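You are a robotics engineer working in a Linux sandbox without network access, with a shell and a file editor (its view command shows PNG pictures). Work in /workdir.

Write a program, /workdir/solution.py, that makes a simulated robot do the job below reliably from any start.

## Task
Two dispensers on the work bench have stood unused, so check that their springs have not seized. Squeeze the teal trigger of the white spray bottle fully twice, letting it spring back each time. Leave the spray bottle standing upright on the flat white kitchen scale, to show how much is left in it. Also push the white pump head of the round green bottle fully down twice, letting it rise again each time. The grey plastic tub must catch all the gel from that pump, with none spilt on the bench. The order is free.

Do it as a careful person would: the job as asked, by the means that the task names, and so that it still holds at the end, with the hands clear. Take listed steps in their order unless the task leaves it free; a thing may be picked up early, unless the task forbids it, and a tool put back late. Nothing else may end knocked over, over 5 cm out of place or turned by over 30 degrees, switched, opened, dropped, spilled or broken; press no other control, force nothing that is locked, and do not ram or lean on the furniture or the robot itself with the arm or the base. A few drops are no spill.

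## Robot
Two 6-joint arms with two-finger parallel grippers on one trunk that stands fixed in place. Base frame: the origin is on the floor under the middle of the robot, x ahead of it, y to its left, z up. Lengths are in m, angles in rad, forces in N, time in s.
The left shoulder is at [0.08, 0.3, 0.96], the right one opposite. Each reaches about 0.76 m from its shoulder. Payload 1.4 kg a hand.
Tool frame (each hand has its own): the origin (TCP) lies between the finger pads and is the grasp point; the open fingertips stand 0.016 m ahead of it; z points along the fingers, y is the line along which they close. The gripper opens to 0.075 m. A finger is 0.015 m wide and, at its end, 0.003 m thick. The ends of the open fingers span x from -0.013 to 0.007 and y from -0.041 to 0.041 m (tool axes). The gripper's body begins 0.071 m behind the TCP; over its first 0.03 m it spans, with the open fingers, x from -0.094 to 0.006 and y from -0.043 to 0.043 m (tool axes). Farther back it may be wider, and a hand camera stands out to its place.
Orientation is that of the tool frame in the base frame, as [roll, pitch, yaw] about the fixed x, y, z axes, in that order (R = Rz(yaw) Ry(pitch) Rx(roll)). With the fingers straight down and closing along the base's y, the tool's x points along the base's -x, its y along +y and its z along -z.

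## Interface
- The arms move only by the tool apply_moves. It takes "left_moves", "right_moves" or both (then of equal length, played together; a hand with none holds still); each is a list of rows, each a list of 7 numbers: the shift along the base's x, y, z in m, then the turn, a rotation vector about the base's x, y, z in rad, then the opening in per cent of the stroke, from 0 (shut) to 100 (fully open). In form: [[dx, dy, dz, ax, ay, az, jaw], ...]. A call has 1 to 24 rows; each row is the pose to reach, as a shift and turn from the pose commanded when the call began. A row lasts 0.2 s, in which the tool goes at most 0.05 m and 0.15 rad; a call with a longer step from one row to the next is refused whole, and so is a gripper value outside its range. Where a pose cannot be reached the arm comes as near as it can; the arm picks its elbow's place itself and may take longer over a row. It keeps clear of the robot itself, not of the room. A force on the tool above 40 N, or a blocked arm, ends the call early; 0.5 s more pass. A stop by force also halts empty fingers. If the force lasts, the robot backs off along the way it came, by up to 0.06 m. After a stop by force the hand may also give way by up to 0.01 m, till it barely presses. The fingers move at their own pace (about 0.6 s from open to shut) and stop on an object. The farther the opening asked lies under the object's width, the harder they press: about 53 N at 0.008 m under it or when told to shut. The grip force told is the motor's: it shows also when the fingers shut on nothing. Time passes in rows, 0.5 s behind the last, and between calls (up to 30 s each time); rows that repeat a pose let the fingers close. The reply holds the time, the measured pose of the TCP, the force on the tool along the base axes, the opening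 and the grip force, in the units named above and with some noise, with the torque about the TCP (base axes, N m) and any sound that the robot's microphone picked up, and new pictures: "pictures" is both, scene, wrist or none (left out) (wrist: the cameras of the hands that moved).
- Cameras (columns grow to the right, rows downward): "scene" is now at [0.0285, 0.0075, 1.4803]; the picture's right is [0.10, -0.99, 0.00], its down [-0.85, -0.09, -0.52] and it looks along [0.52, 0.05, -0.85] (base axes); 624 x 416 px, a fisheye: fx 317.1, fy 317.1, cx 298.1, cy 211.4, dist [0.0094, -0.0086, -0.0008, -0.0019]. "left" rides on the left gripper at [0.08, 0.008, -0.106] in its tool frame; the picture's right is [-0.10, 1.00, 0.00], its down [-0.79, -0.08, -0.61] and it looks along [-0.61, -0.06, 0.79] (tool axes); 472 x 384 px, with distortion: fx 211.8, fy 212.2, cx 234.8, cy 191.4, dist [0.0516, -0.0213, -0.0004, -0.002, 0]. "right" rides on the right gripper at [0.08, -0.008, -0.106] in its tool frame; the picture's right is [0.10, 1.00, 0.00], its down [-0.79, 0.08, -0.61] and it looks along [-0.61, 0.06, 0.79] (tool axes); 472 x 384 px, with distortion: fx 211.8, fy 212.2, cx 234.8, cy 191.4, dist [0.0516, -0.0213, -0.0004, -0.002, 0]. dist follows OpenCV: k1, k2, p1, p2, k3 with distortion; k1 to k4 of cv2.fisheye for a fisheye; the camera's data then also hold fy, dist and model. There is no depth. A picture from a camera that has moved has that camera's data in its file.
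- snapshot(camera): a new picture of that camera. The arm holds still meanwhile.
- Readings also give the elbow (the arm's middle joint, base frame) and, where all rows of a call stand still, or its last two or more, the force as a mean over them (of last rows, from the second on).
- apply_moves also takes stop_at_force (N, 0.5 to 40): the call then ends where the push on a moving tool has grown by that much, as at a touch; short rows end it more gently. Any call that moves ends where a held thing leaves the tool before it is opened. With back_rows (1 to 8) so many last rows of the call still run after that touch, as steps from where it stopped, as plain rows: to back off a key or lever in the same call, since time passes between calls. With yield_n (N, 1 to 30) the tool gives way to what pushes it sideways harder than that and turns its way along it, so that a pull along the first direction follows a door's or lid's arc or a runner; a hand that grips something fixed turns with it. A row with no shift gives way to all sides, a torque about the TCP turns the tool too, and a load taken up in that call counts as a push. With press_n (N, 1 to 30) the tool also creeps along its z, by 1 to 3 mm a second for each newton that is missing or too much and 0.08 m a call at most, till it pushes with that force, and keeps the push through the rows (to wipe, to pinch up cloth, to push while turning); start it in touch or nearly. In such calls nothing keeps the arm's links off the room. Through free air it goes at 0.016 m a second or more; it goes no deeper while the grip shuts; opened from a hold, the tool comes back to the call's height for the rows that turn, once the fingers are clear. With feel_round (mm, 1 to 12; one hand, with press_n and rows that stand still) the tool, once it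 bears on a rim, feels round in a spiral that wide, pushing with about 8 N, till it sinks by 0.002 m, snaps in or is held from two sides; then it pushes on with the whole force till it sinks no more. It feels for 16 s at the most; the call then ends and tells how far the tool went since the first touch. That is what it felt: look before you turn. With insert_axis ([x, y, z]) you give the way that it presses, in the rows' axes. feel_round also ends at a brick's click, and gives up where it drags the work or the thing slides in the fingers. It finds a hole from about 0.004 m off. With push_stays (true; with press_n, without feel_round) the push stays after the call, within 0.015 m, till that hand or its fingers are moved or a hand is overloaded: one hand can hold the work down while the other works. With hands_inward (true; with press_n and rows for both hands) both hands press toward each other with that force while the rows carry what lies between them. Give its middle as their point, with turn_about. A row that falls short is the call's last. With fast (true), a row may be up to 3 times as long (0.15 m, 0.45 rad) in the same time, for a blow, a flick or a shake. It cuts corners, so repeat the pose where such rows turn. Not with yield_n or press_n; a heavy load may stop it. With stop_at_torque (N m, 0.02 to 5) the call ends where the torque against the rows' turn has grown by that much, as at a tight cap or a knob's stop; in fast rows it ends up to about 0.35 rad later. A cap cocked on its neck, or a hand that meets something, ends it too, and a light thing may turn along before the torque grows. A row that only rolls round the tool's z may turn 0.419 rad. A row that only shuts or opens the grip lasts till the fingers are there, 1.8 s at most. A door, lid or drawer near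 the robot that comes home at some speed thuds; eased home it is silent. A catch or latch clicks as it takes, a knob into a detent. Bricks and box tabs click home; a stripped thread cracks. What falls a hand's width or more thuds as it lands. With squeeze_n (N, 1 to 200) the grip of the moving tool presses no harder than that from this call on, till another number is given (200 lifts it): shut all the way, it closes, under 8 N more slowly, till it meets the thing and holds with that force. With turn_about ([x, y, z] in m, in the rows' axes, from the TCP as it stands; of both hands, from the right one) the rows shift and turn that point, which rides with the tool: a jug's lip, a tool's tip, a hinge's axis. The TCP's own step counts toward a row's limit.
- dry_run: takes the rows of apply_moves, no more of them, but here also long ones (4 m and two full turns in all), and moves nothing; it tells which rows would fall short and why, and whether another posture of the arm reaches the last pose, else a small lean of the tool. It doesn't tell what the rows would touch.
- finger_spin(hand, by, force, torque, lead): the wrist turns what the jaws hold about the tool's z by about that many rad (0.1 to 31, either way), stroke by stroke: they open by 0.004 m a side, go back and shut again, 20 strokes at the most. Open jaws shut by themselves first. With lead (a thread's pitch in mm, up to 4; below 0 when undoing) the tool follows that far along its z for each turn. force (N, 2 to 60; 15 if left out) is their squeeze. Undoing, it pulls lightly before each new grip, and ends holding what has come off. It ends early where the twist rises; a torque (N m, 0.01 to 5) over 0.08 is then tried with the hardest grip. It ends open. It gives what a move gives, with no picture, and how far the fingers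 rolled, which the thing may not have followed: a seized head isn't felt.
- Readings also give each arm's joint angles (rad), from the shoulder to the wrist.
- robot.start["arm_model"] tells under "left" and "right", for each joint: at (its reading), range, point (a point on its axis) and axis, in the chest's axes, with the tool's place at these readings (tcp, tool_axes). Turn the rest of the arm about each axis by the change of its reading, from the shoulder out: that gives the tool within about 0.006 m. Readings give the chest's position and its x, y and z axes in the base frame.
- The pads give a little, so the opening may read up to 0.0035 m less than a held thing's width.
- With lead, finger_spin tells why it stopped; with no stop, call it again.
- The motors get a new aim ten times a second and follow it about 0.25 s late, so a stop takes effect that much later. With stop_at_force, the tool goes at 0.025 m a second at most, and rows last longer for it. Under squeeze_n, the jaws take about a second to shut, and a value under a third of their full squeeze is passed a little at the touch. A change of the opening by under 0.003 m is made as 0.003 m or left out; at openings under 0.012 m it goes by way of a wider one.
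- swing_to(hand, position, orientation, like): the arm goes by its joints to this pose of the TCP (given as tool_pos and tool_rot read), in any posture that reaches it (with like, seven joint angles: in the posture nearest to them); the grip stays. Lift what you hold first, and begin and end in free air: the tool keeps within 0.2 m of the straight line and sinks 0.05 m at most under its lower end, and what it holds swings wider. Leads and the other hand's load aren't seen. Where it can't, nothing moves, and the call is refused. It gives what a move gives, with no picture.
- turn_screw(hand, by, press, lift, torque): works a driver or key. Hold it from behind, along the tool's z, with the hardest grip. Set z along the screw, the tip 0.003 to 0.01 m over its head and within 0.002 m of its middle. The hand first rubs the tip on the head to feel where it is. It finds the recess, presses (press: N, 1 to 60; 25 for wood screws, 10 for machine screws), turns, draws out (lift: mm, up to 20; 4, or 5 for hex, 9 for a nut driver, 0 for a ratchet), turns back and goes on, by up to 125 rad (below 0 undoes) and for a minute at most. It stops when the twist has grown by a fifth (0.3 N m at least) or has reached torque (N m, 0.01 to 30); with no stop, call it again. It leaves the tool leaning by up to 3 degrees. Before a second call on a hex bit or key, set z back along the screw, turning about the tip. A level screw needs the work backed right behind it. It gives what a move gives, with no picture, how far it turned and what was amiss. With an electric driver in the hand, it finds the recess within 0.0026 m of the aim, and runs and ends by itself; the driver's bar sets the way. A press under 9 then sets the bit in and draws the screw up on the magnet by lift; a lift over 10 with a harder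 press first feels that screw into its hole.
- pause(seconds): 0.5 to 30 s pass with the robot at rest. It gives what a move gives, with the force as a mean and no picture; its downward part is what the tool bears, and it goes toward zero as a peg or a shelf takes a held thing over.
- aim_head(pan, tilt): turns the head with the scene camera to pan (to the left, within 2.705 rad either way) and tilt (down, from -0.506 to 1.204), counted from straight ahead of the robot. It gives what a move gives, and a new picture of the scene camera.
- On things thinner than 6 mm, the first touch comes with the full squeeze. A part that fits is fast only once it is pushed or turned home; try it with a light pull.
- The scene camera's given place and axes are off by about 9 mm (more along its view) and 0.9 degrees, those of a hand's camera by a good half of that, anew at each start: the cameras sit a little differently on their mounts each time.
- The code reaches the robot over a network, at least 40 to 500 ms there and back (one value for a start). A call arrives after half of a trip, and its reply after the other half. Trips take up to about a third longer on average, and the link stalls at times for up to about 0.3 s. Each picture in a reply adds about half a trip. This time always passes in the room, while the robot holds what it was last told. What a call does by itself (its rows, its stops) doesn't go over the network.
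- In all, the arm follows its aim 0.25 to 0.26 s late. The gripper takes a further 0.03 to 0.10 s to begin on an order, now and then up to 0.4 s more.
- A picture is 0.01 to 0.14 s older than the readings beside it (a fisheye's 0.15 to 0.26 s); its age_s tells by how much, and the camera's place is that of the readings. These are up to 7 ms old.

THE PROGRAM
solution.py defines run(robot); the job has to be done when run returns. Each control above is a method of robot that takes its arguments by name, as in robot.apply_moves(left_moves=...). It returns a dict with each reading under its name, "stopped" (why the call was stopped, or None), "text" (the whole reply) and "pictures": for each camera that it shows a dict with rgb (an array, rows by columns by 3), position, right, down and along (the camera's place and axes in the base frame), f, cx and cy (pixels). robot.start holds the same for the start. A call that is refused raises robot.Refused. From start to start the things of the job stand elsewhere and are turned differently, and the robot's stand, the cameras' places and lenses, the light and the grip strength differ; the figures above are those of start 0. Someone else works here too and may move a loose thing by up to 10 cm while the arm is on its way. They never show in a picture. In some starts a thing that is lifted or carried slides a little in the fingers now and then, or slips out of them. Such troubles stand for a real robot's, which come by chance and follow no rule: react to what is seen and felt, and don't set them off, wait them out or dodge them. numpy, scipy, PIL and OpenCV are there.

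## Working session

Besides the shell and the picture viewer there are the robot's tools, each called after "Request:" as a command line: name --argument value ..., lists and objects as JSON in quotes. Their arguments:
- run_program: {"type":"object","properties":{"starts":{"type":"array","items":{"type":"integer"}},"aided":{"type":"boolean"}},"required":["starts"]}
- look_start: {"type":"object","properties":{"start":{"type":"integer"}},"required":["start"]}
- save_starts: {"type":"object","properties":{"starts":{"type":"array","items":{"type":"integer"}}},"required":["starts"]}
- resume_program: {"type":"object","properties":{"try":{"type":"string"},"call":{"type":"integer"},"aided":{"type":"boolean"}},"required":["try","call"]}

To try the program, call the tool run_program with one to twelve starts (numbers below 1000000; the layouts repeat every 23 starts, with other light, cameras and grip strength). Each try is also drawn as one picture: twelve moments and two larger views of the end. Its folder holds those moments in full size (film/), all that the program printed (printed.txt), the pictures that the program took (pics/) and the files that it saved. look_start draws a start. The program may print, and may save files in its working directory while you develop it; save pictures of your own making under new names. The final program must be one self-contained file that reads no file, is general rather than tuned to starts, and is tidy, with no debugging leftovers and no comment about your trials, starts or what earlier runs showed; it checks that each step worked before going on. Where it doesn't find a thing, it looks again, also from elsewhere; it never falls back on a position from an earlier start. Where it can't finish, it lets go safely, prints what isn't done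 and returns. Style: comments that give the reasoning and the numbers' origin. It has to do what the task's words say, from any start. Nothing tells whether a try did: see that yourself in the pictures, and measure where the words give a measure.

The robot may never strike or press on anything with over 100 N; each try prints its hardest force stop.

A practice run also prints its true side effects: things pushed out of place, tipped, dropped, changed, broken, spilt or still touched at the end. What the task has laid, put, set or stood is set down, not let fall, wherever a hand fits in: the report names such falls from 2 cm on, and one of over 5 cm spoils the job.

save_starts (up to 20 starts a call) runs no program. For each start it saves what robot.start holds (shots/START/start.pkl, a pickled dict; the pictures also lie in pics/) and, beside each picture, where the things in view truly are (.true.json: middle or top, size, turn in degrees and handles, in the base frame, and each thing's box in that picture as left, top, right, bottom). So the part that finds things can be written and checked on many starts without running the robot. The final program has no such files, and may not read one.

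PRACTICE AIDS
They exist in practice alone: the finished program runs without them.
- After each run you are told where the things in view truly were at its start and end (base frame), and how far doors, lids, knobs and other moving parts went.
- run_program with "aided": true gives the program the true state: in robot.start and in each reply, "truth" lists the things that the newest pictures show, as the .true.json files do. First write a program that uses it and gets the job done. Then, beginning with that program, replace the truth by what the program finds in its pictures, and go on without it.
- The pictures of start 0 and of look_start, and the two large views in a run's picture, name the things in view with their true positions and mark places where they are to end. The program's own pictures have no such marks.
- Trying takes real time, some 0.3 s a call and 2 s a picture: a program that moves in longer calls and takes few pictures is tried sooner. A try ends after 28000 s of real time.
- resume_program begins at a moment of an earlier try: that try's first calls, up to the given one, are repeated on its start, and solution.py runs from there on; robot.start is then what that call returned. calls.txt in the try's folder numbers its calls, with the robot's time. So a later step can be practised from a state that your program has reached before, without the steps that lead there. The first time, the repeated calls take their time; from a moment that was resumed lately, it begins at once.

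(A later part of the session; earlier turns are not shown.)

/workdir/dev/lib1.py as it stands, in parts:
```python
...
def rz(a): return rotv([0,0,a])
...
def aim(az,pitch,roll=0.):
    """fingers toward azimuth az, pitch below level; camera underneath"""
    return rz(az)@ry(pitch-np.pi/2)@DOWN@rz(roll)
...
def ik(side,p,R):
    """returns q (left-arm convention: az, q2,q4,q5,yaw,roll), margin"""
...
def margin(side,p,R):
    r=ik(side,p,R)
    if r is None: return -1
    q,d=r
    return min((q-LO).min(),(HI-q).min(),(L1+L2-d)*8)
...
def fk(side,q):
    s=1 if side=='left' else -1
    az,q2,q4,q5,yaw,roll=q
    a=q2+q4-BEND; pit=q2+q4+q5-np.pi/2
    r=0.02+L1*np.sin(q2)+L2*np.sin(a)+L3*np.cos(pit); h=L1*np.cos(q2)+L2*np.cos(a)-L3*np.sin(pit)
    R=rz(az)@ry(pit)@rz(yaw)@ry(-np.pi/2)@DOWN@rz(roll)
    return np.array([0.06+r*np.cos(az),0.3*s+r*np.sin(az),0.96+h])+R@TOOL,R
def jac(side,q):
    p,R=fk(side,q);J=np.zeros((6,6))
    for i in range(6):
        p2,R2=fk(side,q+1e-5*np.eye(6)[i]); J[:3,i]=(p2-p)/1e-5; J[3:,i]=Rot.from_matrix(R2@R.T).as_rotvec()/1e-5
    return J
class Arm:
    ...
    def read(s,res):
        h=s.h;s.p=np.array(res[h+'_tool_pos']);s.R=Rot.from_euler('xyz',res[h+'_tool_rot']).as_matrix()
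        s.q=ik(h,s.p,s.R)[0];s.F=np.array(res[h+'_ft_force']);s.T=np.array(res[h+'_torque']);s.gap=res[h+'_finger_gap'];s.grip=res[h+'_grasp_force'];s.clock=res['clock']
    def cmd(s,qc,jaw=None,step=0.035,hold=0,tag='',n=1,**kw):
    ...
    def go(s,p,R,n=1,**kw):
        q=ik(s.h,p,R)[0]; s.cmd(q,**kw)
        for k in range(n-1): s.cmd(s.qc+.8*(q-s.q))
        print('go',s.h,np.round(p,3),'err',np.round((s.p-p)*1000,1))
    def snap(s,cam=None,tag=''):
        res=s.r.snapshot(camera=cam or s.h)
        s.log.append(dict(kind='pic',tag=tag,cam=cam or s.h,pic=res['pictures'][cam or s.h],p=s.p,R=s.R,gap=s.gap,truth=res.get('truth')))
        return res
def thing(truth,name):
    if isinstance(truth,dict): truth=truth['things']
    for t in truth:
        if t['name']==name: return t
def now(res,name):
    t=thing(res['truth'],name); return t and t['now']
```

Request:
run_program --starts '[11]' --aided true

```text
start 11: the program ran to its end; ended at 58 s after 54 calls; force stops 0; side effects: none; picture: runs/005_start11/film.png
truly, at the start (base frame, m): spray bottle trigger middle [0.485, 0.066, 1.085], turned to -0.0 degrees (shut 0.0, open 20.0); spray bottle middle [0.483, 0.103, 0.995], turned 92.0 degrees; kitchen scale pan top [0.598, 0.26, 0.878], turned -90.0 degrees; stain gel pump middle [0.642, -0.15, 1.038], slid to -0.0 (shut 0.0, open 0.013); kitchen scale middle [0.58, 0.26, 0.869], turned -90.0 degrees; drip tub middle [0.62, -0.2, 0.91], turned 90.0 degrees; stain gel pump bottle middle [0.62, -0.15, 0.934], turned 90.0 degrees; sponge middle [0.75, 0.32, 0.876]; face cloth middle [0.58, 0.679, 0.863], its own corners [[0.671, 0.572, 0.863], [0.688, 0.768, 0.863], [0.492, 0.783, 0.863], [0.472, 0.59, 0.864]], 100% lying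 open
truly, at the end (base frame, m): spray bottle trigger middle [0.485, 0.066, 1.085], turned to -0.0 degrees (shut 0.0, open 20.0); spray bottle middle [0.483, 0.103, 0.995], turned 92.0 degrees; kitchen scale pan top [0.598, 0.26, 0.878], turned -90.0 degrees; stain gel pump middle [0.642, -0.15, 1.038], slid to -0.0 (shut 0.0, open 0.013); stain gel pump bottle middle [0.62, -0.15, 0.934], turned 90.0 degrees; drip tub middle [0.62, -0.2, 0.91], turned 90.0 degrees; kitchen scale middle [0.58, 0.26, 0.869], turned -90.0 degrees; bobble remover middle [0.89, -0.07, 0.914], turned -90.0 degrees; soap end middle [0.81, 0.06, 0.863], turned 110.0 degrees; soap end middle [0.78, 0.13, 0.867], turned 60.0 degrees; knitted wool mat middle [0.928, -0.228, 0.863], its own corners [[1.019, -0.325, 0.863], [1.011, -0.128, 0.863], [0.842, -0.133, 0.863], [0.85, -0.33, 0.863]], 100% lying open; sponge middle [0.75, 0.32, 0.876]
truly, parts that move: spray bottle trigger turns from 0 (shut) to 20 (open) degrees: -0 at the start, -0 to -0 on the way, -0 at the end; stain gel pump slides from 0 (shut) to 13 (open) mm: -0 at the start, -0 to 5.5 on the way, -0 at the end; bobble remover switch turns from 0 (shut) to 50 (open) degrees: -0 at the start, -0 to -0 on the way, -0 at the end
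.2 6.6] [-0.03  0.09  0.01] pump 0.0037 [0.62, -0.15, 0.935]
up p [ 0.62   -0.1484  1.0457] pitch -0.055 F [ 0.3 -0.5  0.2] [ 0.05 -0.13 -0.03] pump -0.0 [0.62, -0.15, 0.934]
  up [ 0.6236 -0.1467  1.0481] [ 0.9  0.5 -5.2]
  up [ 0.6285 -0.146   1.0761] [-2.6 -0.2 -3.3]
go right [ 0.615 -0.151  1.083] err [-0.4 -0.2  2.8]
go right [ 0.615 -0.151  1.063] err [ 0.1 -0.3  0.8]
d [-0.0014 -0.0004 -0.0074 -0.0053  0.0194  0.    ]
None ['clock: 39.0', 'stops so far: 2']
rot p [ 0.623 -0.149  1.044] pitch 0.571 F [-2.   0.4  5.1] [ 0.   -0.09  0.  ] pump 0.0044 [0.62, -0.15, 0.934]
up p [ 0.6138 -0.1508  1.0469] pitch 0.629 F [-7.2 -1.8  0.2] [ 0.02 -0.2   0.02] pump 0.0032 [0.62, -0.15, 0.934]
  up [ 0.6105 -0.1518  1.0503] [-7.3 -2.1 -3. ]
  up [ 0.6069 -0.1535  1.0608] [-6.3 -1.4 -4. ]
  up [ 0.6105 -0.1517  1.0733] [ 0.8 -0.3 -0.4]
go right [ 0.615 -0.151  1.083] err [ 0.3 -0.4  4.1]
go right [ 0.615 -0.151  1.063] err [ 0.4  0.3 -3.6]
d [-0.0015 -0.0004 -0.0074 -0.0053  0.0194  0.0001]
4 p [ 0.614 -0.151  1.049] pitch 0.478 F [2.  0.4 2.9] [-0.01  0.05  0.04] pump 0.0006 [0.62, -0.15, 0.934]
   dq [-0.0015  0.0128  0.0147  0.0269  0.004  -0.0025] [-0.0052 -0.0017 -0.0187]
6 p [ 0.6141 -0.1517  1.0468] pitch 0.482 F [-3.2 -0.1  2.3] [-0.02  0.03 -0.01] pump 0.0017 [0.62, -0.15, 0.934]
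   dq [-0.0004  0.0217  0.0235  0.0455  0.0049 -0.003 ] [-0.0094 -0.0021 -0.0306]
8 p [ 0.6148 -0.1504  1.0458] pitch 0.478 F [2.7 0.8 6.3] [ 0.02  0.01 -0.01] pump 0.0025 [0.62, -0.15, 0.934]
   dq [-0.0022  0.031   0.0303  0.0737  0.0047 -0.0028] [-0.0146 -0.0046 -0.0436]
10 p [ 0.6161 -0.1505  1.0435] pitch 0.475 F [-3.4 -0.2  4. ] [ 0.01 -0.06  0.01] pump 0.0037 [0.62, -0.15, 0.934]
   dq [-0.0011  0.0386  0.0351  0.1045  0.0036 -0.0032] [-0.0207 -0.0058 -0.055 ]
12 p [ 0.6168 -0.1503  1.0419] pitch 0.47 F [-4.8 -2.2  4.1] [ 0.05 -0.14  0.  ] pump 0.0045 [0.62, -0.15, 0.934]
   dq [-0.0014  0.0494  0.0366  0.1375  0.0044 -0.0023] [-0.0267 -0.0074 -0.0668]
14 p [ 0.618  -0.1518  1.0408] pitch 0.466 F [2.9 1.6 8.9] [ 0.03 -0.04 -0.05] pump 0.0055 [0.62, -0.15, 0.934]
   dq [ 0.001   0.0594  0.042   0.1663  0.007  -0.0029] [-0.0335 -0.0075 -0.0788]
STOP stopped in row 1 (right hand): the arm was blocked (hand on something outside); the commanded pose is now the measured one
16 p [ 0.6229 -0.1489  1.0482] pitch 0.43 F [0.3 0.4 1. ] [ 0.1  -0.17  0.  ] pump 0.0004 [0.62, -0.15, 0.934]
   dq [0. 0. 0. 0. 0. 0.] [ 0.  0. -0.]
go right [ 0.608 -0.153  1.099] err [ -2.1   0.6 -18.7]
```

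```bash
cd /workdir; head -16 runs/005_start11/printed.txt | cut -c1-400
```

```text
go left [0.367 0.3   1.   ] err [ 1.6 -1.2 -6. ]
go right [ 0.273 -0.3    1.   ] err [ 1.2 -1.1 -3.1]
go left [0.42 0.3  1.13] err [ 3.1 -1.3 -0.3]
go right [ 0.4  -0.3   1.13] err [ 1.9  1.2 -2.6]
go right [ 0.615 -0.151  1.083] err [ 0.   1.7 -0.5]
go right [ 0.615 -0.151  1.063] err [ 0.1  0.  -2.8]
d [-0.0015 -0.0004 -0.0074 -0.0053  0.0194  0.    ]
None ['clock: 17.9']
10 p [ 0.6181 -0.1506  1.0439] pitch 0.348 F [5.7 1.3 5.2] [0.03 0.06 0.01] pump 0.0021 [0.62, -0.15, 0.934]
stopped in row 12 (right hand): the arm was blocked (hand on something outside); the commanded pose is now the measured one ['clock: 21.8', 'stops so far: 1', 'stopped in row 12 (right hand): the arm was blocked (hand on something outside); the commanded pose is now the measured one']
16 p [ 0.6234 -0.1483  1.0445] pitch 0.139 F [ 0.2 -0.4 -0.9] [ 0.07 -0.14  0.01] pump 0.0001 [0.62, -0.15, 0.934]
None ['clock: 25.0', 'stops so far: 1']
22 p [ 0.6195 -0.1488  1.0349] pitch -0.029 F [3.  1.2 6.6] [-0.03  0.09  0.01] pump 0.0037 [0.62, -0.15, 0.935]
up p [ 0.62   -0.1484  1.0457] pitch -0.055 F [ 0.3 -0.5  0.2] [ 0.05 -0.13 -0.03] pump -0.0 [0.62, -0.15, 0.934]
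  up [ 0.6236 -0.1467  1.0481] [ 0.9  0.5 -5.2]
  up [ 0.6285 -0.146   1.0761] [-2.6 -0.2 -3.3]
```

```bash
cd /workdir/dev; cat > e5.py <<'EOF'
def run(robot):
    np.set_printoptions(precision=3,suppress=True,linewidth=150)
    log=[];L=Arm(robot,'left',log);Rr=Arm(robot,'right',log)
    T=robot.start['truth']
    pump=np.array(thing(T,'stain gel pump')['handles'][0])
    sb=thing(T,'spray bottle'); c=np.array(sb['centre']); yaw=np.radians(sb['yaw'])
    for a in(L,Rr):
        a.go([a.p[0]-.03,a.p[1],1.0],a.R)
    L.go([0.40,0.30,1.13],aim(0,.2));Rr.go([0.40,-0.3,1.13],aim(0,.5))
    KP=np.array([80,80,80,14,14,14.])
    az=yaw-np.pi/2; u=rz(az)[:,0]; R=aim(az,0)
    g=c.copy();g[2]=1.05
    a=L
    a.go(g-u*.1+[0,0,.03],aim(az,.3))
    a.go(g-u*.04,R,3,jaw=56)
    a.go(g,R,2,step=.012)
    a.cmd(a.qc,jaw=0,hold=3)
    q0=a.q.copy();J=jac('left',q0)
    print('lever',J[2])
    def show(tag,q):
        r=a.snap(); t=thing(r['truth'],'spray bottle');print(tag,'p',a.p,'lag',a.qc-a.q,'err',a.q-q,'F',a.F,a.T,t and (t['centre'],t['tilt']))
    for F in(2,4,6):
        a.cmd(q0+J.T@[0,0,F,0,0,0]/KP);show(F,q0)
    off=a.qc-q0
    for z in(.02,.02,.02,.02,.04,.04,.04,.06,.06,.04,.04,.02,.02):
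        q=ik('left',g+[0,0,z],R)[0]
        a.cmd(q+off,hold=2); show(z,q); off+=.6*(q-a.q)
    for k in range(2):
        a.read(robot.pause(seconds=3));show('pause',q)
    a.cmd(a.qc,hold=15);show('rows',q)
    a.cmd(q0+off,n=4);show('down',q0)
    a.cmd(q0,n=6);show('down',q0)
    a.cmd(a.qc,jaw=56,hold=2)
    a.go(g-u*.07,R,1,step=.02)
    L.go([0.38,0.20,1.13],aim(0,.2))
    a=Rr
    R=aim(0.25,0.2); v=rz(.25)[:,0]
    for F in(8,12,16,20):
        p0=pump-v*.004+[0,0,.012]
        a.go(p0+[0,0,.03],R,2,jaw=15)
        a.go(p0,R,2)
        q=ik('right',p0-[0,0,.015],R)[0];J=jac('right',q)
        res=a.cmd(q+J.T@[0,0,-F,0,0,0]/KP,step=.045,pictures='wrist',tag='press')
        print(F,'p',a.p,'lag',a.qc-a.q,'err',a.q-q,'F',a.F,a.T,'pump',now(res,'stain gel pump'),thing(res['truth'],'stain gel pump bottle')['centre'])
        res=robot.pause(seconds=2);a.read(res);print('  pause',res['stopped'],a.p,a.F,now(a.snap(),'stain gel pump'))
        a.go(p0,R,1,step=.045)
    a.go(pump-v*.012+[0,0,.05],R,1)
    pickle.dump(log,open('log.pkl','wb'))
EOF
cat lib1.py e5.py > ../solution.py
```

```text
(no output)
```

Request:
run_program --starts '[11]' --aided true

```text
start 11: the program ran to its end; ended at 101 s after 89 calls; force stops 0; side effects: none; picture: runs/006_start11/film.png
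truly, at the start (base frame, m): spray bottle trigger middle [0.485, 0.066, 1.085], turned to -0.0 degrees (shut 0.0, open 20.0); spray bottle middle [0.483, 0.103, 0.995], turned 92.0 degrees; kitchen scale pan top [0.598, 0.26, 0.878], turned -90.0 degrees; stain gel pump middle [0.642, -0.15, 1.038], slid to -0.0 (shut 0.0, open 0.013); kitchen scale middle [0.58, 0.26, 0.869], turned -90.0 degrees; drip tub middle [0.62, -0.2, 0.91], turned 90.0 degrees; stain gel pump bottle middle [0.62, -0.15, 0.934], turned 90.0 degrees; sponge middle [0.75, 0.32, 0.876]; face cloth middle [0.58, 0.679, 0.863], its own corners [[0.671, 0.572, 0.863], [0.688, 0.768, 0.863], [0.492, 0.783, 0.863], [0.472, 0.59, 0.864]], 100% lying open
truly, at the end (base frame, m): spray bottle trigger middle [0.484, 0.059, 1.085], turned to -0.0 degrees (shut 0.0, open 20.0); spray bottle middle [0.483, 0.096, 0.995], turned 92.0 degrees; kitchen scale pan top [0.598, 0.26, 0.878], turned -90.0 degrees; stain gel pump middle [0.642, -0.15, 1.038], slid to -0.0 (shut 0.0, open 0.013); stain gel pump bottle middle [0.62, -0.15, 0.934], turned 90.0 degrees; drip tub middle [0.62, -0.2, 0.91], turned 90.0 degrees; bobble remover switch middle [0.886, -0.07, 0.977], turned to -0.0 degrees (shut 0.0, open 50.0); kitchen scale middle [0.58, 0.26, 0.869], turned -90.0 degrees; bobble remover middle [0.89, -0.07, 0.914], turned -90.0 degrees; knitted wool mat middle [0.928, -0.228, 0.863], its own corners [[1.019, -0.325, 0.863], [1.011, -0.128, 0.863], [0.842, -0.133, 0.863], [0.85, -0.33, 0.863]], 100% lying open
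truly, parts that move: spray bottle trigger turns from 0 (shut) to 20 (open) degrees: -0 at the start, -0 to -0 on the way, -0 at the end; stain gel pump slides from 0 (shut) to 13 (open) mm: -0 at the start, -0 to 3.9 on the way, -0 at the end; bobble remover switch turns from 0 (shut) to 50 (open) degrees: -0 at the start, -0 to -0 on the way, -0 at the end
down p [0.484 0.104 1.053] lag [ 0.004 -0.03  -0.029 -0.176 -0.01   0.002] err [-0.001 -0.003 -0.006  0.006  0.004 -0.006] F [-0.8 -0.6 -4.1] [0.11 0.11 0.03] ([0.484, 0.099, 0.996], 1)
down p [0.483 0.102 1.05 ] lag [ 0.002  0.001  0.002 -0.005  0.007 -0.002] err [-0.002 -0.001 -0.002  0.005 -0.007  0.002] F [-0.9  0.7  0. ] [ 0.08 -0.17  0.02] ([0.484, 0.098, 0.996], 1)
go left [0.413 0.101 1.05 ] err [ 2.9 -1.6 -0.7]
go left [0.38 0.2  1.13] err [ 2.8  0.2 -5.7]
go right [ 0.616 -0.151  1.091] err [-0.4 -0.2  0.2]
go right [ 0.616 -0.151  1.061] err [-0.2  0.7 -0.2]
8 p [ 0.614 -0.153  1.038] lag [ 0.004  0.056  0.036  0.116 -0.005  0.004] err [-0.004 -0.     0.011  0.014  0.005 -0.004] F [1.1 1.6 8. ] [ 0.03  0.   -0.04] pump 0.0039 [0.62, -0.15, 0.934]
  pause None [ 0.614 -0.153  1.038] [0.  1.1 7.2] 0.0039
go right [ 0.616 -0.151  1.061] err [  1.   -2.3 -11. ]
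go right [ 0.616 -0.151  1.091] err [ 0.9 -0.6 -3.5]
go right [ 0.616 -0.151  1.061] err [-0.7 -0.4 -1.7]
STOP stopped in row 3 (right hand): the arm was blocked (hand on something outside); the commanded pose is now the measured one
12 p [ 0.617 -0.148  1.043] lag [0. 0. 0. 0. 0. 0.] err [ 0.003  0.006  0.028 -0.059  0.004  0.004] F [ 0.3 -0.8  0. ] [ 0.1  -0.17  0.01] pump 0.0 [0.62, -0.15, 0.934]
  pause None [ 0.616 -0.148  1.043] [-0.1 -0.1  0.9] 0.0004
go right [ 0.616 -0.151  1.061] err [ -0.8  -0.4 -15.8]
go right [ 0.616 -0.151  1.091] err [-2.2 -1.1 -7.5]
go right [ 0.616 -0.151  1.061] err [-2.2 -0.4 -4. ]
STOP stopped in row 5 (right hand): the arm was blocked (hand on something outside); the commanded pose is now the measured one
16 p [ 0.617 -0.149  1.042] lag [0. 0. 0. 0. 0. 0.] err [ 0.002  0.01   0.015 -0.036  0.003 -0.007] F [-1.5 -0.5  1.9] [ 0.06 -0.09  0.01] pump 0.0012 [0.62, -0.15, 0.934]
  pause None [ 0.617 -0.149  1.042] [-1.1  0.4 -1.2] 0.0008
go right [ 0.616 -0.151  1.061] err [ -4.2  -0.4 -16.5]
go right [ 0.616 -0.151  1.091] err [-1.9 -1.1 -5.1]
go right [ 0.616 -0.151  1.061] err [-2.7 -0.2 -2.5]
STOP stopped in row 6 (right hand): the arm was blocked (hand on something outside); the commanded pose is now the measured one
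20 p [ 0.623 -0.148  1.041] lag [0. 0. 0. 0. 0. 0.] err [ 0.006  0.033 -0.004 -0.049 -0.014 -0.007] F [-3.7 -2.1  1.4] [ 0.05 -0.22 -0.01] pump 0.0018 [0.62, -0.15, 0.934]
  pause None [ 0.623 -0.148  1.041] [-4.1  0.  -0.9] 0.0013
go right [ 0.616 -0.151  1.061] err [ -1.2   1.9 -16.9]
go right [ 0.608 -0.153  1.099] err [ -3.6   0.7 -31.8]
```

```bash
cd /workdir; cat runs/006_start11/printed.txt | grep -v '^go' | cut -c1-250
```

```text
lever [ 0.    -0.434 -0.418 -0.201  0.     0.001]
2 p [0.483 0.104 1.051] lag [ 0.002 -0.01  -0.01  -0.028 -0.002 -0.003] err [-0.002 -0.001 -0.    -0.001  0.002  0.003] F [-0.4  0.4 -0.9] [0.04 0.03 0.03] ([0.484, 0.102, 0.995], 0)
4 p [0.483 0.104 1.051] lag [ 0.002 -0.02  -0.019 -0.057 -0.002 -0.003] err [-0.002 -0.001 -0.002 -0.     0.002  0.003] F [-1.6  0.3 -6. ] [-0.06 -0.21  0.02] ([0.484, 0.102, 0.995], 0)
6 p [0.483 0.104 1.052] lag [ 0.001 -0.03  -0.03  -0.086  0.001 -0.   ] err [-0.001 -0.003 -0.002  0.    -0.     0.   ] F [ 0.1 -0.7 -6.1] [ 0.01 -0.13 -0.03] ([0.484, 0.102, 0.995], 0)
0.02 p [0.482 0.104 1.054] lag [-0.    -0.049 -0.042 -0.11   0.     0.002] err [ 0.     0.017  0.01   0.024 -0.    -0.002] F [ 0.9  0.3 -9.3] [-0.12 -0.2   0.  ] ([0.481, 0.103, 0.996], 3)
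0.02 p [0.482 0.104 1.054] lag [-0.002 -0.055 -0.047 -0.131  0.001  0.003] err [ 0.001  0.013  0.01   0.031 -0.001 -0.002] F [  1.3  -1.3 -10.4] [-0.12 -0.13 -0.01] ([0.48, 0.103, 0.996], 3)
0.02 p [0.482 0.105 1.058] lag [-0.004 -0.055 -0.051 -0.154  0.003  0.004] err [ 0.003  0.005  0.008  0.035 -0.002 -0.002] F [  0.7  -1.7 -10.8] [-0.04 -0.03  0.05] ([0.48, 0.103, 0.999], 3)
0.02 p [0.482 0.104 1.06 ] lag [-0.004 -0.057 -0.051 -0.171  0.003  0.002] err [ 0.001  0.005  0.003  0.031 -0.001  0.001] F [  0.9  -0.1 -11. ] [0.04 0.07 0.02] ([0.481, 0.103, 1.002], 2)
0.04 p [0.482 0.104 1.093] lag [-0.003 -0.048 -0.052 -0.156  0.004 -0.001] err [ 0.    -0.008  0.002 -0.003 -0.001  0.003] F [  0.4   0.9 -10.6] [-0.06 -0.04 -0.05] ([0.483, 0.101, 1.035], 1)
0.04 p [0.482 0.103 1.093] lag [-0.001 -0.044 -0.052 -0.155  0.001 -0.003] err [-0.002 -0.007  0.001 -0.002  0.002  0.003] F [-1.1  0.8 -8.7] [-0.05  0.02 -0.02] ([0.483, 0.1, 1.035], 1)
0.04 p [0.482 0.103 1.092] lag [-0.001 -0.04  -0.052 -0.161  0.    -0.001] err [-0.001 -0.007  0.     0.006  0.001 -0.001] F [-1.4  1.8 -9.9] [ 0.   -0.04 -0.02] ([0.482, 0.1, 1.034], 1)
0.06 p [0.484 0.101 1.104] lag [ 0.001 -0.058 -0.054 -0.15  -0.004 -0.   ] err [-0.003  0.016  0.002 -0.009  0.005 -0.001] F [  1.3   0.  -11.3] [-0.06 -0.06  0.  ] ([0.485, 0.098, 1.046], 1)
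0.06 p [0.483 0.103 1.108] lag [ 0.002 -0.056 -0.051 -0.162 -0.006  0.   ] err [-0.002  0.004 -0.002  0.008  0.004 -0.001] F [ -0.4   0.2 -11.3] [ 0.02 -0.02 -0.01] ([0.483, 0.099, 1.05], 1)
0.04 p [0.482 0.103 1.106] lag [ 0.003 -0.034 -0.029 -0.171 -0.007 -0.   ] err [-0.002 -0.02  -0.023  0.012  0.003  0.   ] F [ 0.1 -0.2 -4.3] [ 0.08  0.11 -0.05] ([0.484, 0.099, 1.049], 2)
0.04 p [0.482 0.104 1.093] lag [ 0.003 -0.034 -0.041 -0.16  -0.006 -0.003] err [-0.    -0.008  0.003 -0.006  0.     0.002] F [-0.3 -1.3 -5.8] [0.02 0.05 0.  ] ([0.482, 0.1, 1.035], 1)
0.02 p [0.483 0.103 1.073] lag [ 0.002 -0.031 -0.034 -0.173 -0.006 -0.004] err [ 0.    -0.007 -0.006  0.011 -0.     0.002] F [ 1.  -0.9 -4.3] [0.14 0.15 0.06] ([0.483, 0.099, 1.016], 1)
0.02 p [0.483 0.103 1.071] lag [ 0.002 -0.032 -0.033 -0.171 -0.005 -0.004] err [-0.    -0.001 -0.003  0.002 -0.001  0.001] F [-1.7 -0.2 -7.3] [ 0.05 -0.01  0.  ] ([0.483, 0.099, 1.014], 1)
pause p [0.483 0.103 1.071] lag [ 0.002 -0.033 -0.034 -0.17  -0.005 -0.005] err [-0.    -0.001 -0.003  0.001 -0.001  0.002] F [-0.1  1.1 -6.2] [ 0.06  0.04 -0.03] ([0.483, 0.099, 1.014], 1)
pause p [0.483 0.103 1.071] lag [ 0.003 -0.033 -0.032 -0.173 -0.006 -0.003] err [-0.    -0.001 -0.004  0.004  0.     0.   ] F [-2.7  1.5 -7.1] [0.04 0.05 0.02] ([0.483, 0.099, 1.014], 1)
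rows p [0.483 0.103 1.071] lag [ 0.002 -0.033 -0.034 -0.173 -0.007 -0.003] err [-0.    -0.001 -0.003  0.004  0.001 -0.   ] F [-1.1  0.9 -5.9] [ 0.01  0.07 -0.06] ([0.483, 0.098, 1.014], 1)
down p [0.484 0.104 1.053] lag [ 0.004 -0.03  -0.029 -0.176 -0.01   0.002] err [-0.001 -0.003 -0.006  0.006  0.004 -0.006] F [-0.8 -0.6 -4.1] [0.11 0.11 0.03] ([0.484, 0.099, 0.996], 1)
down p [0.483 0.102 1.05 ] lag [ 0.002  0.001  0.002 -0.005  0.007 -0.002] err [-0.002 -0.001 -0.002  0.005 -0.007  0.002] F [-0.9  0.7  0. ] [ 0.08 -0.17  0.02] ([0.484, 0.098, 0.996], 1)
8 p [ 0.614 -0.153  1.038] lag [ 0.004  0.056  0.036  0.116 -0.005  0.004] err [-0.004 -0.     0.011  0.014  0.005 -0.004] F [1.1 1.6 8. ] [ 0.03  0.   -0.04] pump 0.0039 [0.62, -0.15, 0.934]
  pause None [ 0.614 -0.153  1.038] [0.  1.1 7.2] 0.0039
STOP stopped in row 3 (right hand): the arm was blocked (hand on something outside); the commanded pose is now the measured one
12 p [ 0.617 -0.148  1.043] lag [0. 0. 0. 0. 0. 0.] err [ 0.003  0.006  0.028 -0.059  0.004  0.004] F [ 0.3 -0.8  0. ] [ 0.1  -0.17  0.01] pump 0.0 [0.62, -0.15, 0.934]
  pause None [ 0.616 -0.148  1.043] [-0.1 -0.1  0.9] 0.0004
STOP stopped in row 5 (right hand): the arm was blocked (hand on something outside); the commanded pose is now the measured one
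16 p [ 0.617 -0.149  1.042] lag [0. 0. 0. 0. 0. 0.] err [ 0.002  0.01   0.015 -0.036  0.003 -0.007] F [-1.5 -0.5  1.9] [ 0.06 -0.09  0.01] pump 0.0012 [0.62, -0.15, 0.934]
  pause None [ 0.617 -0.149  1.042] [-1.1  0.4 -1.2] 0.0008
STOP stopped in row 6 (right hand): the arm was blocked (hand on something outside); the commanded pose is now the measured one
20 p [ 0.623 -0.148  1.041] lag [0. 0. 0. 0. 0. 0.] err [ 0.006  0.033 -0.004 -0.049 -0.014 -0.007] F [-3.7 -2.1  1.4] [ 0.05 -0.22 -0.01] pump 0.0018 [0.62, -0.15, 0.934]
  pause None [ 0.623 -0.148  1.041] [-4.1  0.  -0.9] 0.0013
```

```bash
cd /workdir/dev; cat > e6.py <<'EOF'
def run(robot):
    np.set_printoptions(precision=3,suppress=True,linewidth=150)
    log=[];a=Arm(robot,'left',log)
    a.go([a.p[0]-.03,a.p[1],1.0],a.R)
    KP=np.array([80,80,80,10,10,10.])
    R=aim(0.2,0.75); p0=np.array([.52,.47,.895])
    a.go(p0+[0,0,.08],R,jaw=0)
    def reset():
        a.qc=a.q.copy();a.go(p0+[0,0,.02],R,2);a.go(p0-[0,0,.015],R,2)
    q=ik('left',p0-[0,0,.02],R)[0];J=jac('left',q);dq=J.T@[0,0,-1,0,0,0]/KP;print('compliance',(J@dq)*1000)
    def play(tag,Fs,**kw):
        p,R0=fk('left',a.qc);t=a.clock
        P=[fk('left',q+dq*F) for F in Fs]
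        rows=[[*map(float,x-p),*map(float,Rot.from_matrix(Rx@R0.T).as_rotvec()),0] for x,Rx in P]
        res=robot.apply_moves(left_moves=rows,**kw);a.read(res);a.qc=q+dq*Fs[-1]
        print(tag,'rows',len(rows),'dt',round(a.clock-t,1),'F',a.F,'p',a.p,'lag',P[-1][0]-a.p,(a.qc-a.q)[1:4],(res['stopped'] or '')[:60])
        return res['stopped']
    reset()
    for F in range(3,24,1):
        if play('A%d'%F,[F]):break
    reset();play('B',np.linspace(1,22,22))
    reset();play('C',[5,10,15,20,20,20,15,10,5,0])
    reset();play('D',np.linspace(1,22,22),stop_at_force=16)
    reset();play('F',[5,10,15,20]+[20]*16)
    reset();play('F2',[5,10,15]+[15]*16)
    reset();play('G',[5,10,15,20],yield_n=30)
    ax=(J@dq)[:3];ax=list(map(float,ax/np.linalg.norm(ax)))
    reset();play('E',[5,10,10,10,10,10,10,10],press_n=20,insert_axis=ax)
    a.read(robot.pause(seconds=1));print(a.F)
    reset();play('E2',[5,10,10,10,10,10,10,10],press_n=20,insert_axis=ax,push_stays=True)
    a.read(robot.pause(seconds=1));print(a.F)
    reset();play('H',[10,20],fast=True)
    reset()
EOF
cat lib1.py e6.py > ../solution.py
```

```text
(no output)
```

Request:
run_program --starts '[11]'

```text
start 11: the program crashed; ended at 35 s after 31 calls; force stops 0; side effects: none; picture: runs/007_start11/film.png
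truly, at the start (base frame, m): spray bottle trigger middle [0.485, 0.066, 1.085], turned to -0.0 degrees (shut 0.0, open 20.0); spray bottle middle [0.483, 0.103, 0.995], turned 92.0 degrees; kitchen scale pan top [0.598, 0.26, 0.878], turned -90.0 degrees; stain gel pump middle [0.642, -0.15, 1.038], slid to -0.0 (shut 0.0, open 0.013); kitchen scale middle [0.58, 0.26, 0.869], turned -90.0 degrees; drip tub middle [0.62, -0.2, 0.91], turned 90.0 degrees; stain gel pump bottle middle [0.62, -0.15, 0.934], turned 90.0 degrees; sponge middle [0.75, 0.32, 0.876]; face cloth middle [0.58, 0.679, 0.863], its own corners [[0.671, 0.572, 0.863], [0.688, 0.768, 0.863], [0.492, 0.783, 0.863], [0.472, 0.59, 0.864]], 100% lying open
truly, at the end (base frame, m): spray bottle trigger middle [0.485, 0.066, 1.085], turned to -0.0 degrees (shut 0.0, open 20.0); spray bottle middle [0.483, 0.103, 0.995], turned 92.0 degrees; kitchen scale pan top [0.598, 0.26, 0.878], turned -90.0 degrees; stain gel pump middle [0.642, -0.15, 1.038], slid to -0.0 (shut 0.0, open 0.013); kitchen scale middle [0.58, 0.26, 0.869], turned -90.0 degrees; face cloth middle [0.58, 0.679, 0.863], its own corners [[0.671, 0.572, 0.863], [0.688, 0.768, 0.863], [0.492, 0.783, 0.863], [0.472, 0.59, 0.864]], 100% lying open; sponge middle [0.75, 0.32, 0.876]; stirring paddle middle [0.77, 0.65, 0.865], turned 110.0 degrees; drip tub middle [0.62, -0.2, 0.91], turned 90.0 degrees; stain gel pump bottle middle [0.62, -0.15, 0.934], turned 90.0 degrees; dosing cup middle [0.87, 0.53, 0.898], turned -90.0 degrees; dosing cup middle [0.87, 0.4, 0.898], turned -90.0 degrees; enamel bowl middle [0.87, 0.23, 0.888], turned 90.0 degrees
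truly, parts that move: spray bottle trigger turns from 0 (shut) to 20 (open) degrees: -0 at the start, -0 to -0 on the way, -0 at the end; stain gel pump slides from 0 (shut) to 13 (open) mm: -0 at the start, -0 to -0 on the way, -0 at the end
.873] lag [-0.018 -0.008 -0.028] [0.038 0.01  0.059] 
A6 rows 1 dt 0.9 F [-0.9 -0.8  6.8] p [0.514 0.469 0.873] lag [-0.023 -0.01  -0.034] [0.044 0.013 0.074] 
A7 rows 1 dt 0.9 F [2.4 1.3 7. ] p [0.514 0.469 0.873] lag [-0.028 -0.011 -0.04 ] [0.05  0.019 0.086] 
A8 rows 1 dt 0.8 F [0.  1.1 8.4] p [0.513 0.469 0.872] lag [-0.033 -0.013 -0.045] [0.055 0.025 0.097] 
A9 rows 1 dt 0.9 F [0.6 0.7 7.9] p [0.513 0.469 0.872] lag [-0.038 -0.016 -0.05 ] [0.06  0.031 0.109] 
A10 rows 1 dt 0.9 F [2.1 0.5 9.4] p [0.513 0.468 0.872] lag [-0.043 -0.017 -0.055] [0.067 0.033 0.125] 
A11 rows 1 dt 0.8 F [-2.1 -0.8  8.6] p [0.513 0.469 0.871] lag [-0.048 -0.019 -0.059] [0.071 0.038 0.14 ] 
A12 rows 1 dt 0.9 F [-3.2 -1.6 10.9] p [0.512 0.469 0.871] lag [-0.053 -0.021 -0.064] [0.077 0.04  0.154] 
A13 rows 1 dt 0.9 F [-2.1 -1.5 11.7] p [0.512 0.468 0.87 ] lag [-0.058 -0.023 -0.068] [0.083 0.045 0.164] 
A14 rows 1 dt 0.8 F [-0.4 -0.3 11.9] p [0.511 0.468 0.87 ] lag [-0.064 -0.025 -0.072] [0.089 0.049 0.177] 
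A15 rows 1 dt 0.9 F [ 1.8 -0.4 12.8] p [0.511 0.469 0.87 ] lag [-0.069 -0.028 -0.077] [0.095 0.054 0.192] 
A16 rows 1 dt 0.9 F [ 1.4  0.1 14.1] p [0.511 0.469 0.87 ] lag [-0.075 -0.03  -0.081] [0.1   0.059 0.204] 
A17 rows 1 dt 1.4 F [-0.2  0.  -0.8] p [0.52  0.47  0.878] lag [-0.09  -0.033 -0.093] [0.11  0.064 0.263] stopped in row 1 (left hand): the arm was blocked (hand on s
go left [0.52  0.47  0.915] err [-5.2 -1.4 -4.7]
go left [0.52 0.47 0.88] err [-3.2 -0.5 -1.2]
B rows 22 dt 5.5 F [-1.   0.4  3. ] p [0.516 0.47  0.873] lag [-0.115 -0.044 -0.107] [0.129 0.111 0.276] stopped in row 22 (left hand): the arm was blocked (hand on 
go left [0.52  0.47  0.915] err [-3.1 -1.5 -2.4]
go left [0.52 0.47 0.88] err [-4.1 -0.2 -3.5]
Traceback (most recent call last):
  File "solution.py", line 116, in run
    reset();play('C',[5,10,15,20,20,20,15,10,5,0])
            ~~~~^^^^^^^^^^^^^^^^^^^^^^^^^^^^^^^^^^
  File "solution.py", line 109, in play
    res=robot.apply_moves(left_moves=rows,**kw);a.read(res);a.qc=q+dq*Fs[-1]
Refused: row 1 steps farther than a row can; nothing moved
```

```bash
cd /workdir; cat runs/007_start11/printed.txt | grep -v '^go' | cut -c1-250
```

```text
compliance [-4.496 -1.631 -6.472 -8.642 23.225  0.862]
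A3 rows 1 dt 0.9 F [ 2.3 -0.1  5.1] p [0.514 0.469 0.874] lag [-0.008 -0.005 -0.017] [0.025 0.008 0.02 ] 
A4 rows 1 dt 0.9 F [ 0.3 -0.6  4.7] p [0.514 0.469 0.873] lag [-0.013 -0.006 -0.023] [0.031 0.012 0.035] 
A5 rows 1 dt 0.9 F [-2.4 -1.2  5.4] p [0.514 0.469 0.873] lag [-0.018 -0.008 -0.028] [0.038 0.01  0.059] 
A6 rows 1 dt 0.9 F [-0.9 -0.8  6.8] p [0.514 0.469 0.873] lag [-0.023 -0.01  -0.034] [0.044 0.013 0.074] 
A7 rows 1 dt 0.9 F [2.4 1.3 7. ] p [0.514 0.469 0.873] lag [-0.028 -0.011 -0.04 ] [0.05  0.019 0.086] 
A8 rows 1 dt 0.8 F [0.  1.1 8.4] p [0.513 0.469 0.872] lag [-0.033 -0.013 -0.045] [0.055 0.025 0.097] 
A9 rows 1 dt 0.9 F [0.6 0.7 7.9] p [0.513 0.469 0.872] lag [-0.038 -0.016 -0.05 ] [0.06  0.031 0.109] 
A10 rows 1 dt 0.9 F [2.1 0.5 9.4] p [0.513 0.468 0.872] lag [-0.043 -0.017 -0.055] [0.067 0.033 0.125] 
A11 rows 1 dt 0.8 F [-2.1 -0.8  8.6] p [0.513 0.469 0.871] lag [-0.048 -0.019 -0.059] [0.071 0.038 0.14 ] 
A12 rows 1 dt 0.9 F [-3.2 -1.6 10.9] p [0.512 0.469 0.871] lag [-0.053 -0.021 -0.064] [0.077 0.04  0.154] 
A13 rows 1 dt 0.9 F [-2.1 -1.5 11.7] p [0.512 0.468 0.87 ] lag [-0.058 -0.023 -0.068] [0.083 0.045 0.164] 
A14 rows 1 dt 0.8 F [-0.4 -0.3 11.9] p [0.511 0.468 0.87 ] lag [-0.064 -0.025 -0.072] [0.089 0.049 0.177] 
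A15 rows 1 dt 0.9 F [ 1.8 -0.4 12.8] p [0.511 0.469 0.87 ] lag [-0.069 -0.028 -0.077] [0.095 0.054 0.192] 
A16 rows 1 dt 0.9 F [ 1.4  0.1 14.1] p [0.511 0.469 0.87 ] lag [-0.075 -0.03  -0.081] [0.1   0.059 0.204] 
A17 rows 1 dt 1.4 F [-0.2  0.  -0.8] p [0.52  0.47  0.878] lag [-0.09  -0.033 -0.093] [0.11  0.064 0.263] stopped in row 1 (left hand): the arm was blocked (hand on s
B rows 22 dt 5.5 F [-1.   0.4  3. ] p [0.516 0.47  0.873] lag [-0.115 -0.044 -0.107] [0.129 0.111 0.276] stopped in row 22 (left hand): the arm was blocked (hand on 
Traceback (most recent call last):
  File "solution.py", line 116, in run
    reset();play('C',[5,10,15,20,20,20,15,10,5,0])
            ~~~~^^^^^^^^^^^^^^^^^^^^^^^^^^^^^^^^^^
  File "solution.py", line 109, in play
    res=robot.apply_moves(left_moves=rows,**kw);a.read(res);a.qc=q+dq*Fs[-1]
Refused: row 1 steps farther than a row can; nothing moved
```

```bash
cd /workdir/dev; cat > opt.py <<'EOF'
from lib1 import *
np.set_printoptions(precision=2,suppress=True,linewidth=170)
KP=np.array([80,80,80,10,10,10.])
for side,p in[('right',(.52,-.2,1.05)),('right',(.57,-.15,1.05)),('right',(.62,-.15,1.05)),('right',(.70,-.12,1.05)),('left',(.57,-.15,1.05))]:
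    out=[]
    for az in range(-110,115,5):
        for pit in range(0,85,5):
            for roll in (-90,-60,-30,0,30,60,90):
                R=aim(*np.radians([az,pit,roll]))
                if margin(side,p,R)<.1: continue
                q=ik(side,p,R)[0];J=jac(side,q);dq=J[2]/KP;d=J[:3]@dq
                out.append((abs(dq).max()*1000,np.linalg.norm(d)*1000,d[2]*1000,az,pit,roll,*np.degrees(q)))
    out=np.array(out);print(side,p)
    if not len(out):continue
    for k in range(3): print('  best',k,out[out[:,k].argmin()])
    o=out[out[:,5]==0]
    for k in range(3): print('  roll0',k,o[o[:,k].argmin()])
EOF
python3 opt.py
```

```text
right (0.52, -0.2, 1.05)
  best 0 [  5.78   4.35   4.14 -30.    55.   -30.    20.    38.41  39.84  77.52 -26.06  14.31]
  best 1 [  6.22   3.72   3.72  70.     0.    90.    -9.13  32.44 103.1  -45.54  79.13  90.  ]
  best 2 [  6.22   3.72   3.72  70.     0.    90.    -9.13  32.44 103.1  -45.54  79.13  90.  ]
  roll0 0 [  6.37   4.44   4.18  60.    55.     0.     6.44  36.25  42.44  78.73  27.48 -47.97]
  roll0 1 [  6.78   4.42   4.14  45.    60.     0.     9.04  35.89  42.23  76.83  17.07 -32.14]
  roll0 2 [  6.78   4.42   4.14  45.    60.     0.     9.04  35.89  42.23  76.83  17.07 -32.14]
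right (0.57, -0.15, 1.05)
  best 0 [  6.04   4.54   4.53 -45.     0.   -90.    35.21  45.99  79.52 -35.51 -80.21 -90.  ]
  best 1 [  6.05   4.53   4.53  80.     0.    60.    -2.26  44.39  77.08 -31.47  82.26  60.  ]
  best 2 [  6.05   4.53   4.53  80.     0.    60.    -2.26  44.39  77.08 -31.47  82.26  60.  ]
  roll0 0 [  8.66   6.13   5.92  70.    35.     0.     5.52  43.11  39.34  65.95  47.67 -50.23]
  roll0 1 [  9.82   5.34   5.32  80.     0.     0.    -1.65  34.44  88.72 -33.16  81.65  -0.  ]
  roll0 2 [  9.82   5.34   5.32  80.     0.     0.    -1.65  34.44  88.72 -33.16  81.65  -0.  ]
right (0.62, -0.15, 1.05)
  best 0 [  6.67   5.89   5.78 -45.     5.   -90.    32.19  56.17  51.08   4.28 -76.27 -69.03]
  best 1 [  6.67   5.21   5.19  80.     0.    90.    -2.14  61.18  51.09 -22.27  82.14  90.  ]
  best 2 [  6.67   5.21   5.19  80.     0.    90.    -2.14  61.18  51.09 -22.27  82.14  90.  ]
  roll0 0 [  8.98   6.52   6.49  80.     5.     0.    -1.02  47.68  54.56  17.03  79.73 -28.88]
  roll0 1 [  9.86   6.06   6.06  80.     0.     0.    -1.5   45.99  69.09 -25.08  81.5   -0.  ]
  roll0 2 [  9.86   6.06   6.06  80.     0.     0.    -1.5   45.99  69.09 -25.08  81.5   -0.  ]
right (0.7, -0.12, 1.05)
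  best 0 [ 13.41   8.75   8.73 -25.     0.   -90.    29.75  65.1   43.5  -18.59 -54.75 -90.  ]
  best 1 [ 13.41   8.75   8.73 -25.     0.   -90.    29.75  65.1   43.5  -18.59 -54.75 -90.  ]
  best 2 [ 13.41   8.75   8.73 -25.     0.   -90.    29.75  65.1   43.5  -18.59 -54.75 -90.  ]
  roll0 0 [ 14.78   9.11   9.11 -35.     0.     0.    28.67  59.64  44.02 -13.66 -63.67   0.  ]
  roll0 1 [ 14.78   9.11   9.11 -35.     0.     0.    28.67  59.64  44.02 -13.66 -63.67   0.  ]
  roll0 2 [ 14.78   9.11   9.11 -35.     0.     0.    28.67  59.64  44.02 -13.66 -63.67   0.  ]
left (0.57, -0.15, 1.05)
  best 0 [ 14.71   9.52   9.5   25.     0.   -90.   -54.67  66.98  39.81 -16.79  79.67 -90.  ]
  best 1 [ 14.71   9.52   9.5   25.     0.   -90.   -54.67  66.98  39.81 -16.79  79.67 -90.  ]
  best 2 [ 14.71   9.52   9.5   25.     0.   -90.   -54.67  66.98  39.81 -16.79  79.67 -90.  ]
  roll0 0 [ 16.1    9.93   9.93   5.     0.     0.   -53.46  61.49  40.48 -11.97  58.46  -0.  ]
  roll0 1 [ 16.1    9.93   9.93   5.     0.     0.   -53.46  61.49  40.48 -11.97  58.46  -0.  ]
  roll0 2 [ 16.1    9.93   9.93   5.     0.     0.   -53.46  61.49  40.48 -11.97  58.46  -0.  ]
```

```bash
cd /workdir/dev; cat > e7.py <<'EOF'
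def run(robot):
    np.set_printoptions(precision=3,suppress=True,linewidth=150)
    log=[];a=Arm(robot,'right',log)
    pump=np.array(thing(robot.start['truth'],'stain gel pump')['handles'][0])
    a.go([a.p[0]-.03,a.p[1],1.0],a.R)
    a.go([0.40,-0.3,1.13],aim(0,.5))
    KP=np.array([80,80,80,10,10,10.])
    az=np.radians(78);R=aim(az,0.1);v=rz(az)[:,0]; p0=pump-v*.002+[0,0,.012]
    a.go(p0-v*.08+[0,0,.05],aim(az-.2,.2));a.snap(tag='far')
    a.go(p0+[0,0,.03],R,2,jaw=15);a.snap(tag='near')
    def reset():
        a.go(p0+[0,0,.025],R,2,step=.045);a.go(p0,R,2)
    q=ik('right',p0-[0,0,.012],R)[0];J=jac('right',q);dq=J.T@[0,0,-1,0,0,0]/KP;print('compliance',(J@dq)*1000,dq*1000)
    def play(tag,Fs,**kw):
        p,R0=fk('right',a.qc);t=a.clock
        P=[fk('right',q+dq*F) for F in Fs]
        rows=[[*map(float,x-p),*map(float,Rot.from_matrix(Rx@R0.T).as_rotvec()),15] for x,Rx in P]
        res=robot.apply_moves(right_moves=rows,**kw);a.read(res);a.qc=q+dq*Fs[-1]
        print(tag,'rows',len(rows),'dt',round(a.clock-t,1),'F',a.F,'p',a.p,'lag',P[-1][0]-a.p,(a.qc-a.q)[1:5],(res['stopped'] or '')[:60],now(a.snap(tag=tag),'stain gel pump'))
        if res['stopped']:a.qc=a.q.copy()
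        return res['stopped']
    reset()
    for F in range(2,29,2):
        if play('A%d'%F,[F]):break
    reset()
    pickle.dump(log,open('log.pkl','wb'))
EOF
cat lib1.py e7.py > ../solution.py
```

```text
(no output)
```

Request:
run_program --starts '[11]' --aided true

```text
start 11: the program ran to its end; ended at 29 s after 37 calls; force stops 0; side effects: dosing stain was pressed out of turn; picture: runs/008_start11/film.png
truly, at the start (base frame, m): spray bottle trigger middle [0.485, 0.066, 1.085], turned to -0.0 degrees (shut 0.0, open 20.0); spray bottle middle [0.483, 0.103, 0.995], turned 92.0 degrees; kitchen scale pan top [0.598, 0.26, 0.878], turned -90.0 degrees; stain gel pump middle [0.642, -0.15, 1.038], slid to -0.0 (shut 0.0, open 0.013); kitchen scale middle [0.58, 0.26, 0.869], turned -90.0 degrees; drip tub middle [0.62, -0.2, 0.91], turned 90.0 degrees; stain gel pump bottle middle [0.62, -0.15, 0.934], turned 90.0 degrees; sponge middle [0.75, 0.32, 0.876]; face cloth middle [0.58, 0.679, 0.863], its own corners [[0.671, 0.572, 0.863], [0.688, 0.768, 0.863], [0.492, 0.783, 0.863], [0.472, 0.59, 0.864]], 100% lying open
truly, at the end (base frame, m): spray bottle trigger middle [0.485, 0.066, 1.085], turned to -0.0 degrees (shut 0.0, open 20.0); spray bottle middle [0.483, 0.103, 0.995], turned 92.0 degrees; kitchen scale pan top [0.598, 0.26, 0.878], turned -90.0 degrees; stain gel pump middle [0.642, -0.15, 1.038], slid to -0.0 (shut 0.0, open 0.013); stain gel pump bottle middle [0.62, -0.15, 0.934], turned 90.0 degrees; drip tub middle [0.62, -0.2, 0.91], turned 90.0 degrees; kitchen scale middle [0.58, 0.26, 0.869], turned -90.0 degrees; bobble remover middle [0.89, -0.07, 0.914], turned -90.0 degrees; soap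 end middle [0.81, 0.06, 0.863], turned 110.0 degrees; sponge middle [0.75, 0.32, 0.876]; docket pad middle [0.77, -0.42, 0.864], turned -90.0 degrees; knitted wool mat middle [0.928, -0.228, 0.863], its own corners [[1.019, -0.325, 0.863], [1.011, -0.128, 0.863], [0.842, -0.133, 0.863], [0.85, -0.33, 0.863]], 100% lying open; face cloth middle [0.58, 0.679, 0.863], its own corners [[0.671, 0.572, 0.863], [0.688, 0.768, 0.863], [0.492, 0.783, 0.863], [0.472, 0.59, 0.864]], 100% lying open
truly, parts that move: spray bottle trigger turns from 0 (shut) to 20 (open) degrees: -0 at the start, -0 to -0 on the way, -0 at the end; stain gel pump slides from 0 (shut) to 13 (open) mm: -0 at the start, -0 to 12.7 on the way, -0 at the end
go right [ 0.273 -0.3    1.   ] err [ 1.6 -0.5 -4.1]
go right [ 0.4  -0.3   1.13] err [-1.  -1.7  0. ]
go right [ 0.603 -0.23   1.111] err [-1.8  2.1  3.9]
go right [ 0.62  -0.152  1.091] err [ 0.2  0.6 -1.3]
compliance [ 0.294 -0.414 -6.587 -3.072 20.73  -6.534] [ 0.     6.71   4.355  9.606 -7.389 -0.   ]
go right [ 0.62  -0.152  1.086] err [-1.4  2.  -2. ]
go right [ 0.62  -0.152  1.061] err [-2.1  0.6 -1.5]
A2 rows 1 dt 0.9 F [ 4.6 -0.7  3.4] p [ 0.619 -0.15   1.05 ] lag [ 0.001 -0.003 -0.014] [ 0.021 -0.007  0.043 -0.013]  0.0005
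A4 rows 1 dt 1.0 F [-0.4 -0.8  4.8] p [ 0.619 -0.151  1.047] lag [ 0.001 -0.003 -0.025] [ 0.032  0.003  0.049 -0.023]  0.0022
A6 rows 1 dt 1.1 F [ 2.5 -1.2  4.9] p [ 0.62  -0.151  1.045] lag [-0.    -0.004 -0.036] [ 0.035  0.03   0.042 -0.038]  0.004
A8 rows 1 dt 1.1 F [ 4.3 -1.1  7.4] p [ 0.619 -0.15   1.044] lag [-0.001 -0.006 -0.048] [ 0.05   0.03   0.07  -0.051]  0.0048
A10 rows 1 dt 1.1 F [-3.6  0.5  7.8] p [ 0.62  -0.151  1.042] lag [-0.002 -0.005 -0.059] [ 0.062  0.037  0.085 -0.064]  0.006
A12 rows 1 dt 1.1 F [ 3.6  0.  10.2] p [ 0.62  -0.152  1.04 ] lag [-0.004 -0.006 -0.07 ] [ 0.076  0.036  0.119 -0.079]  0.0078
A14 rows 1 dt 1.1 F [-3.9  0.9 10.2] p [ 0.62  -0.151  1.039] lag [-0.006 -0.007 -0.082] [ 0.085  0.054  0.117 -0.092]  0.0083
A16 rows 1 dt 1.1 F [ 2.3  0.4 14.7] p [ 0.619 -0.151  1.037] lag [-0.009 -0.009 -0.093] [ 0.101  0.048  0.154 -0.104]  0.0105
A18 rows 1 dt 1.1 F [-7.4  1.4 13.5] p [ 0.619 -0.151  1.035] lag [-0.012 -0.009 -0.104] [ 0.11   0.061  0.159 -0.118]  0.0112
A20 rows 1 dt 1.1 F [ 0.6  0.1 16.6] p [ 0.619 -0.151  1.034] lag [-0.015 -0.011 -0.115] [ 0.122  0.071  0.174 -0.133]  0.0127
A22 rows 1 dt 1.6 F [2.9 0.  3.8] p [ 0.619 -0.151  1.049] lag [-0.019 -0.011 -0.143] [ 0.147  0.082  0.246 -0.184] stopped in row 1 (right hand): the arm was blocked (hand on  0.0015
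go right [ 0.62  -0.152  1.086] err [  1.5  -0.8 -14.5]
go right [ 0.62  -0.152  1.061] err [ 0.1 -0.9 -9. ]
```

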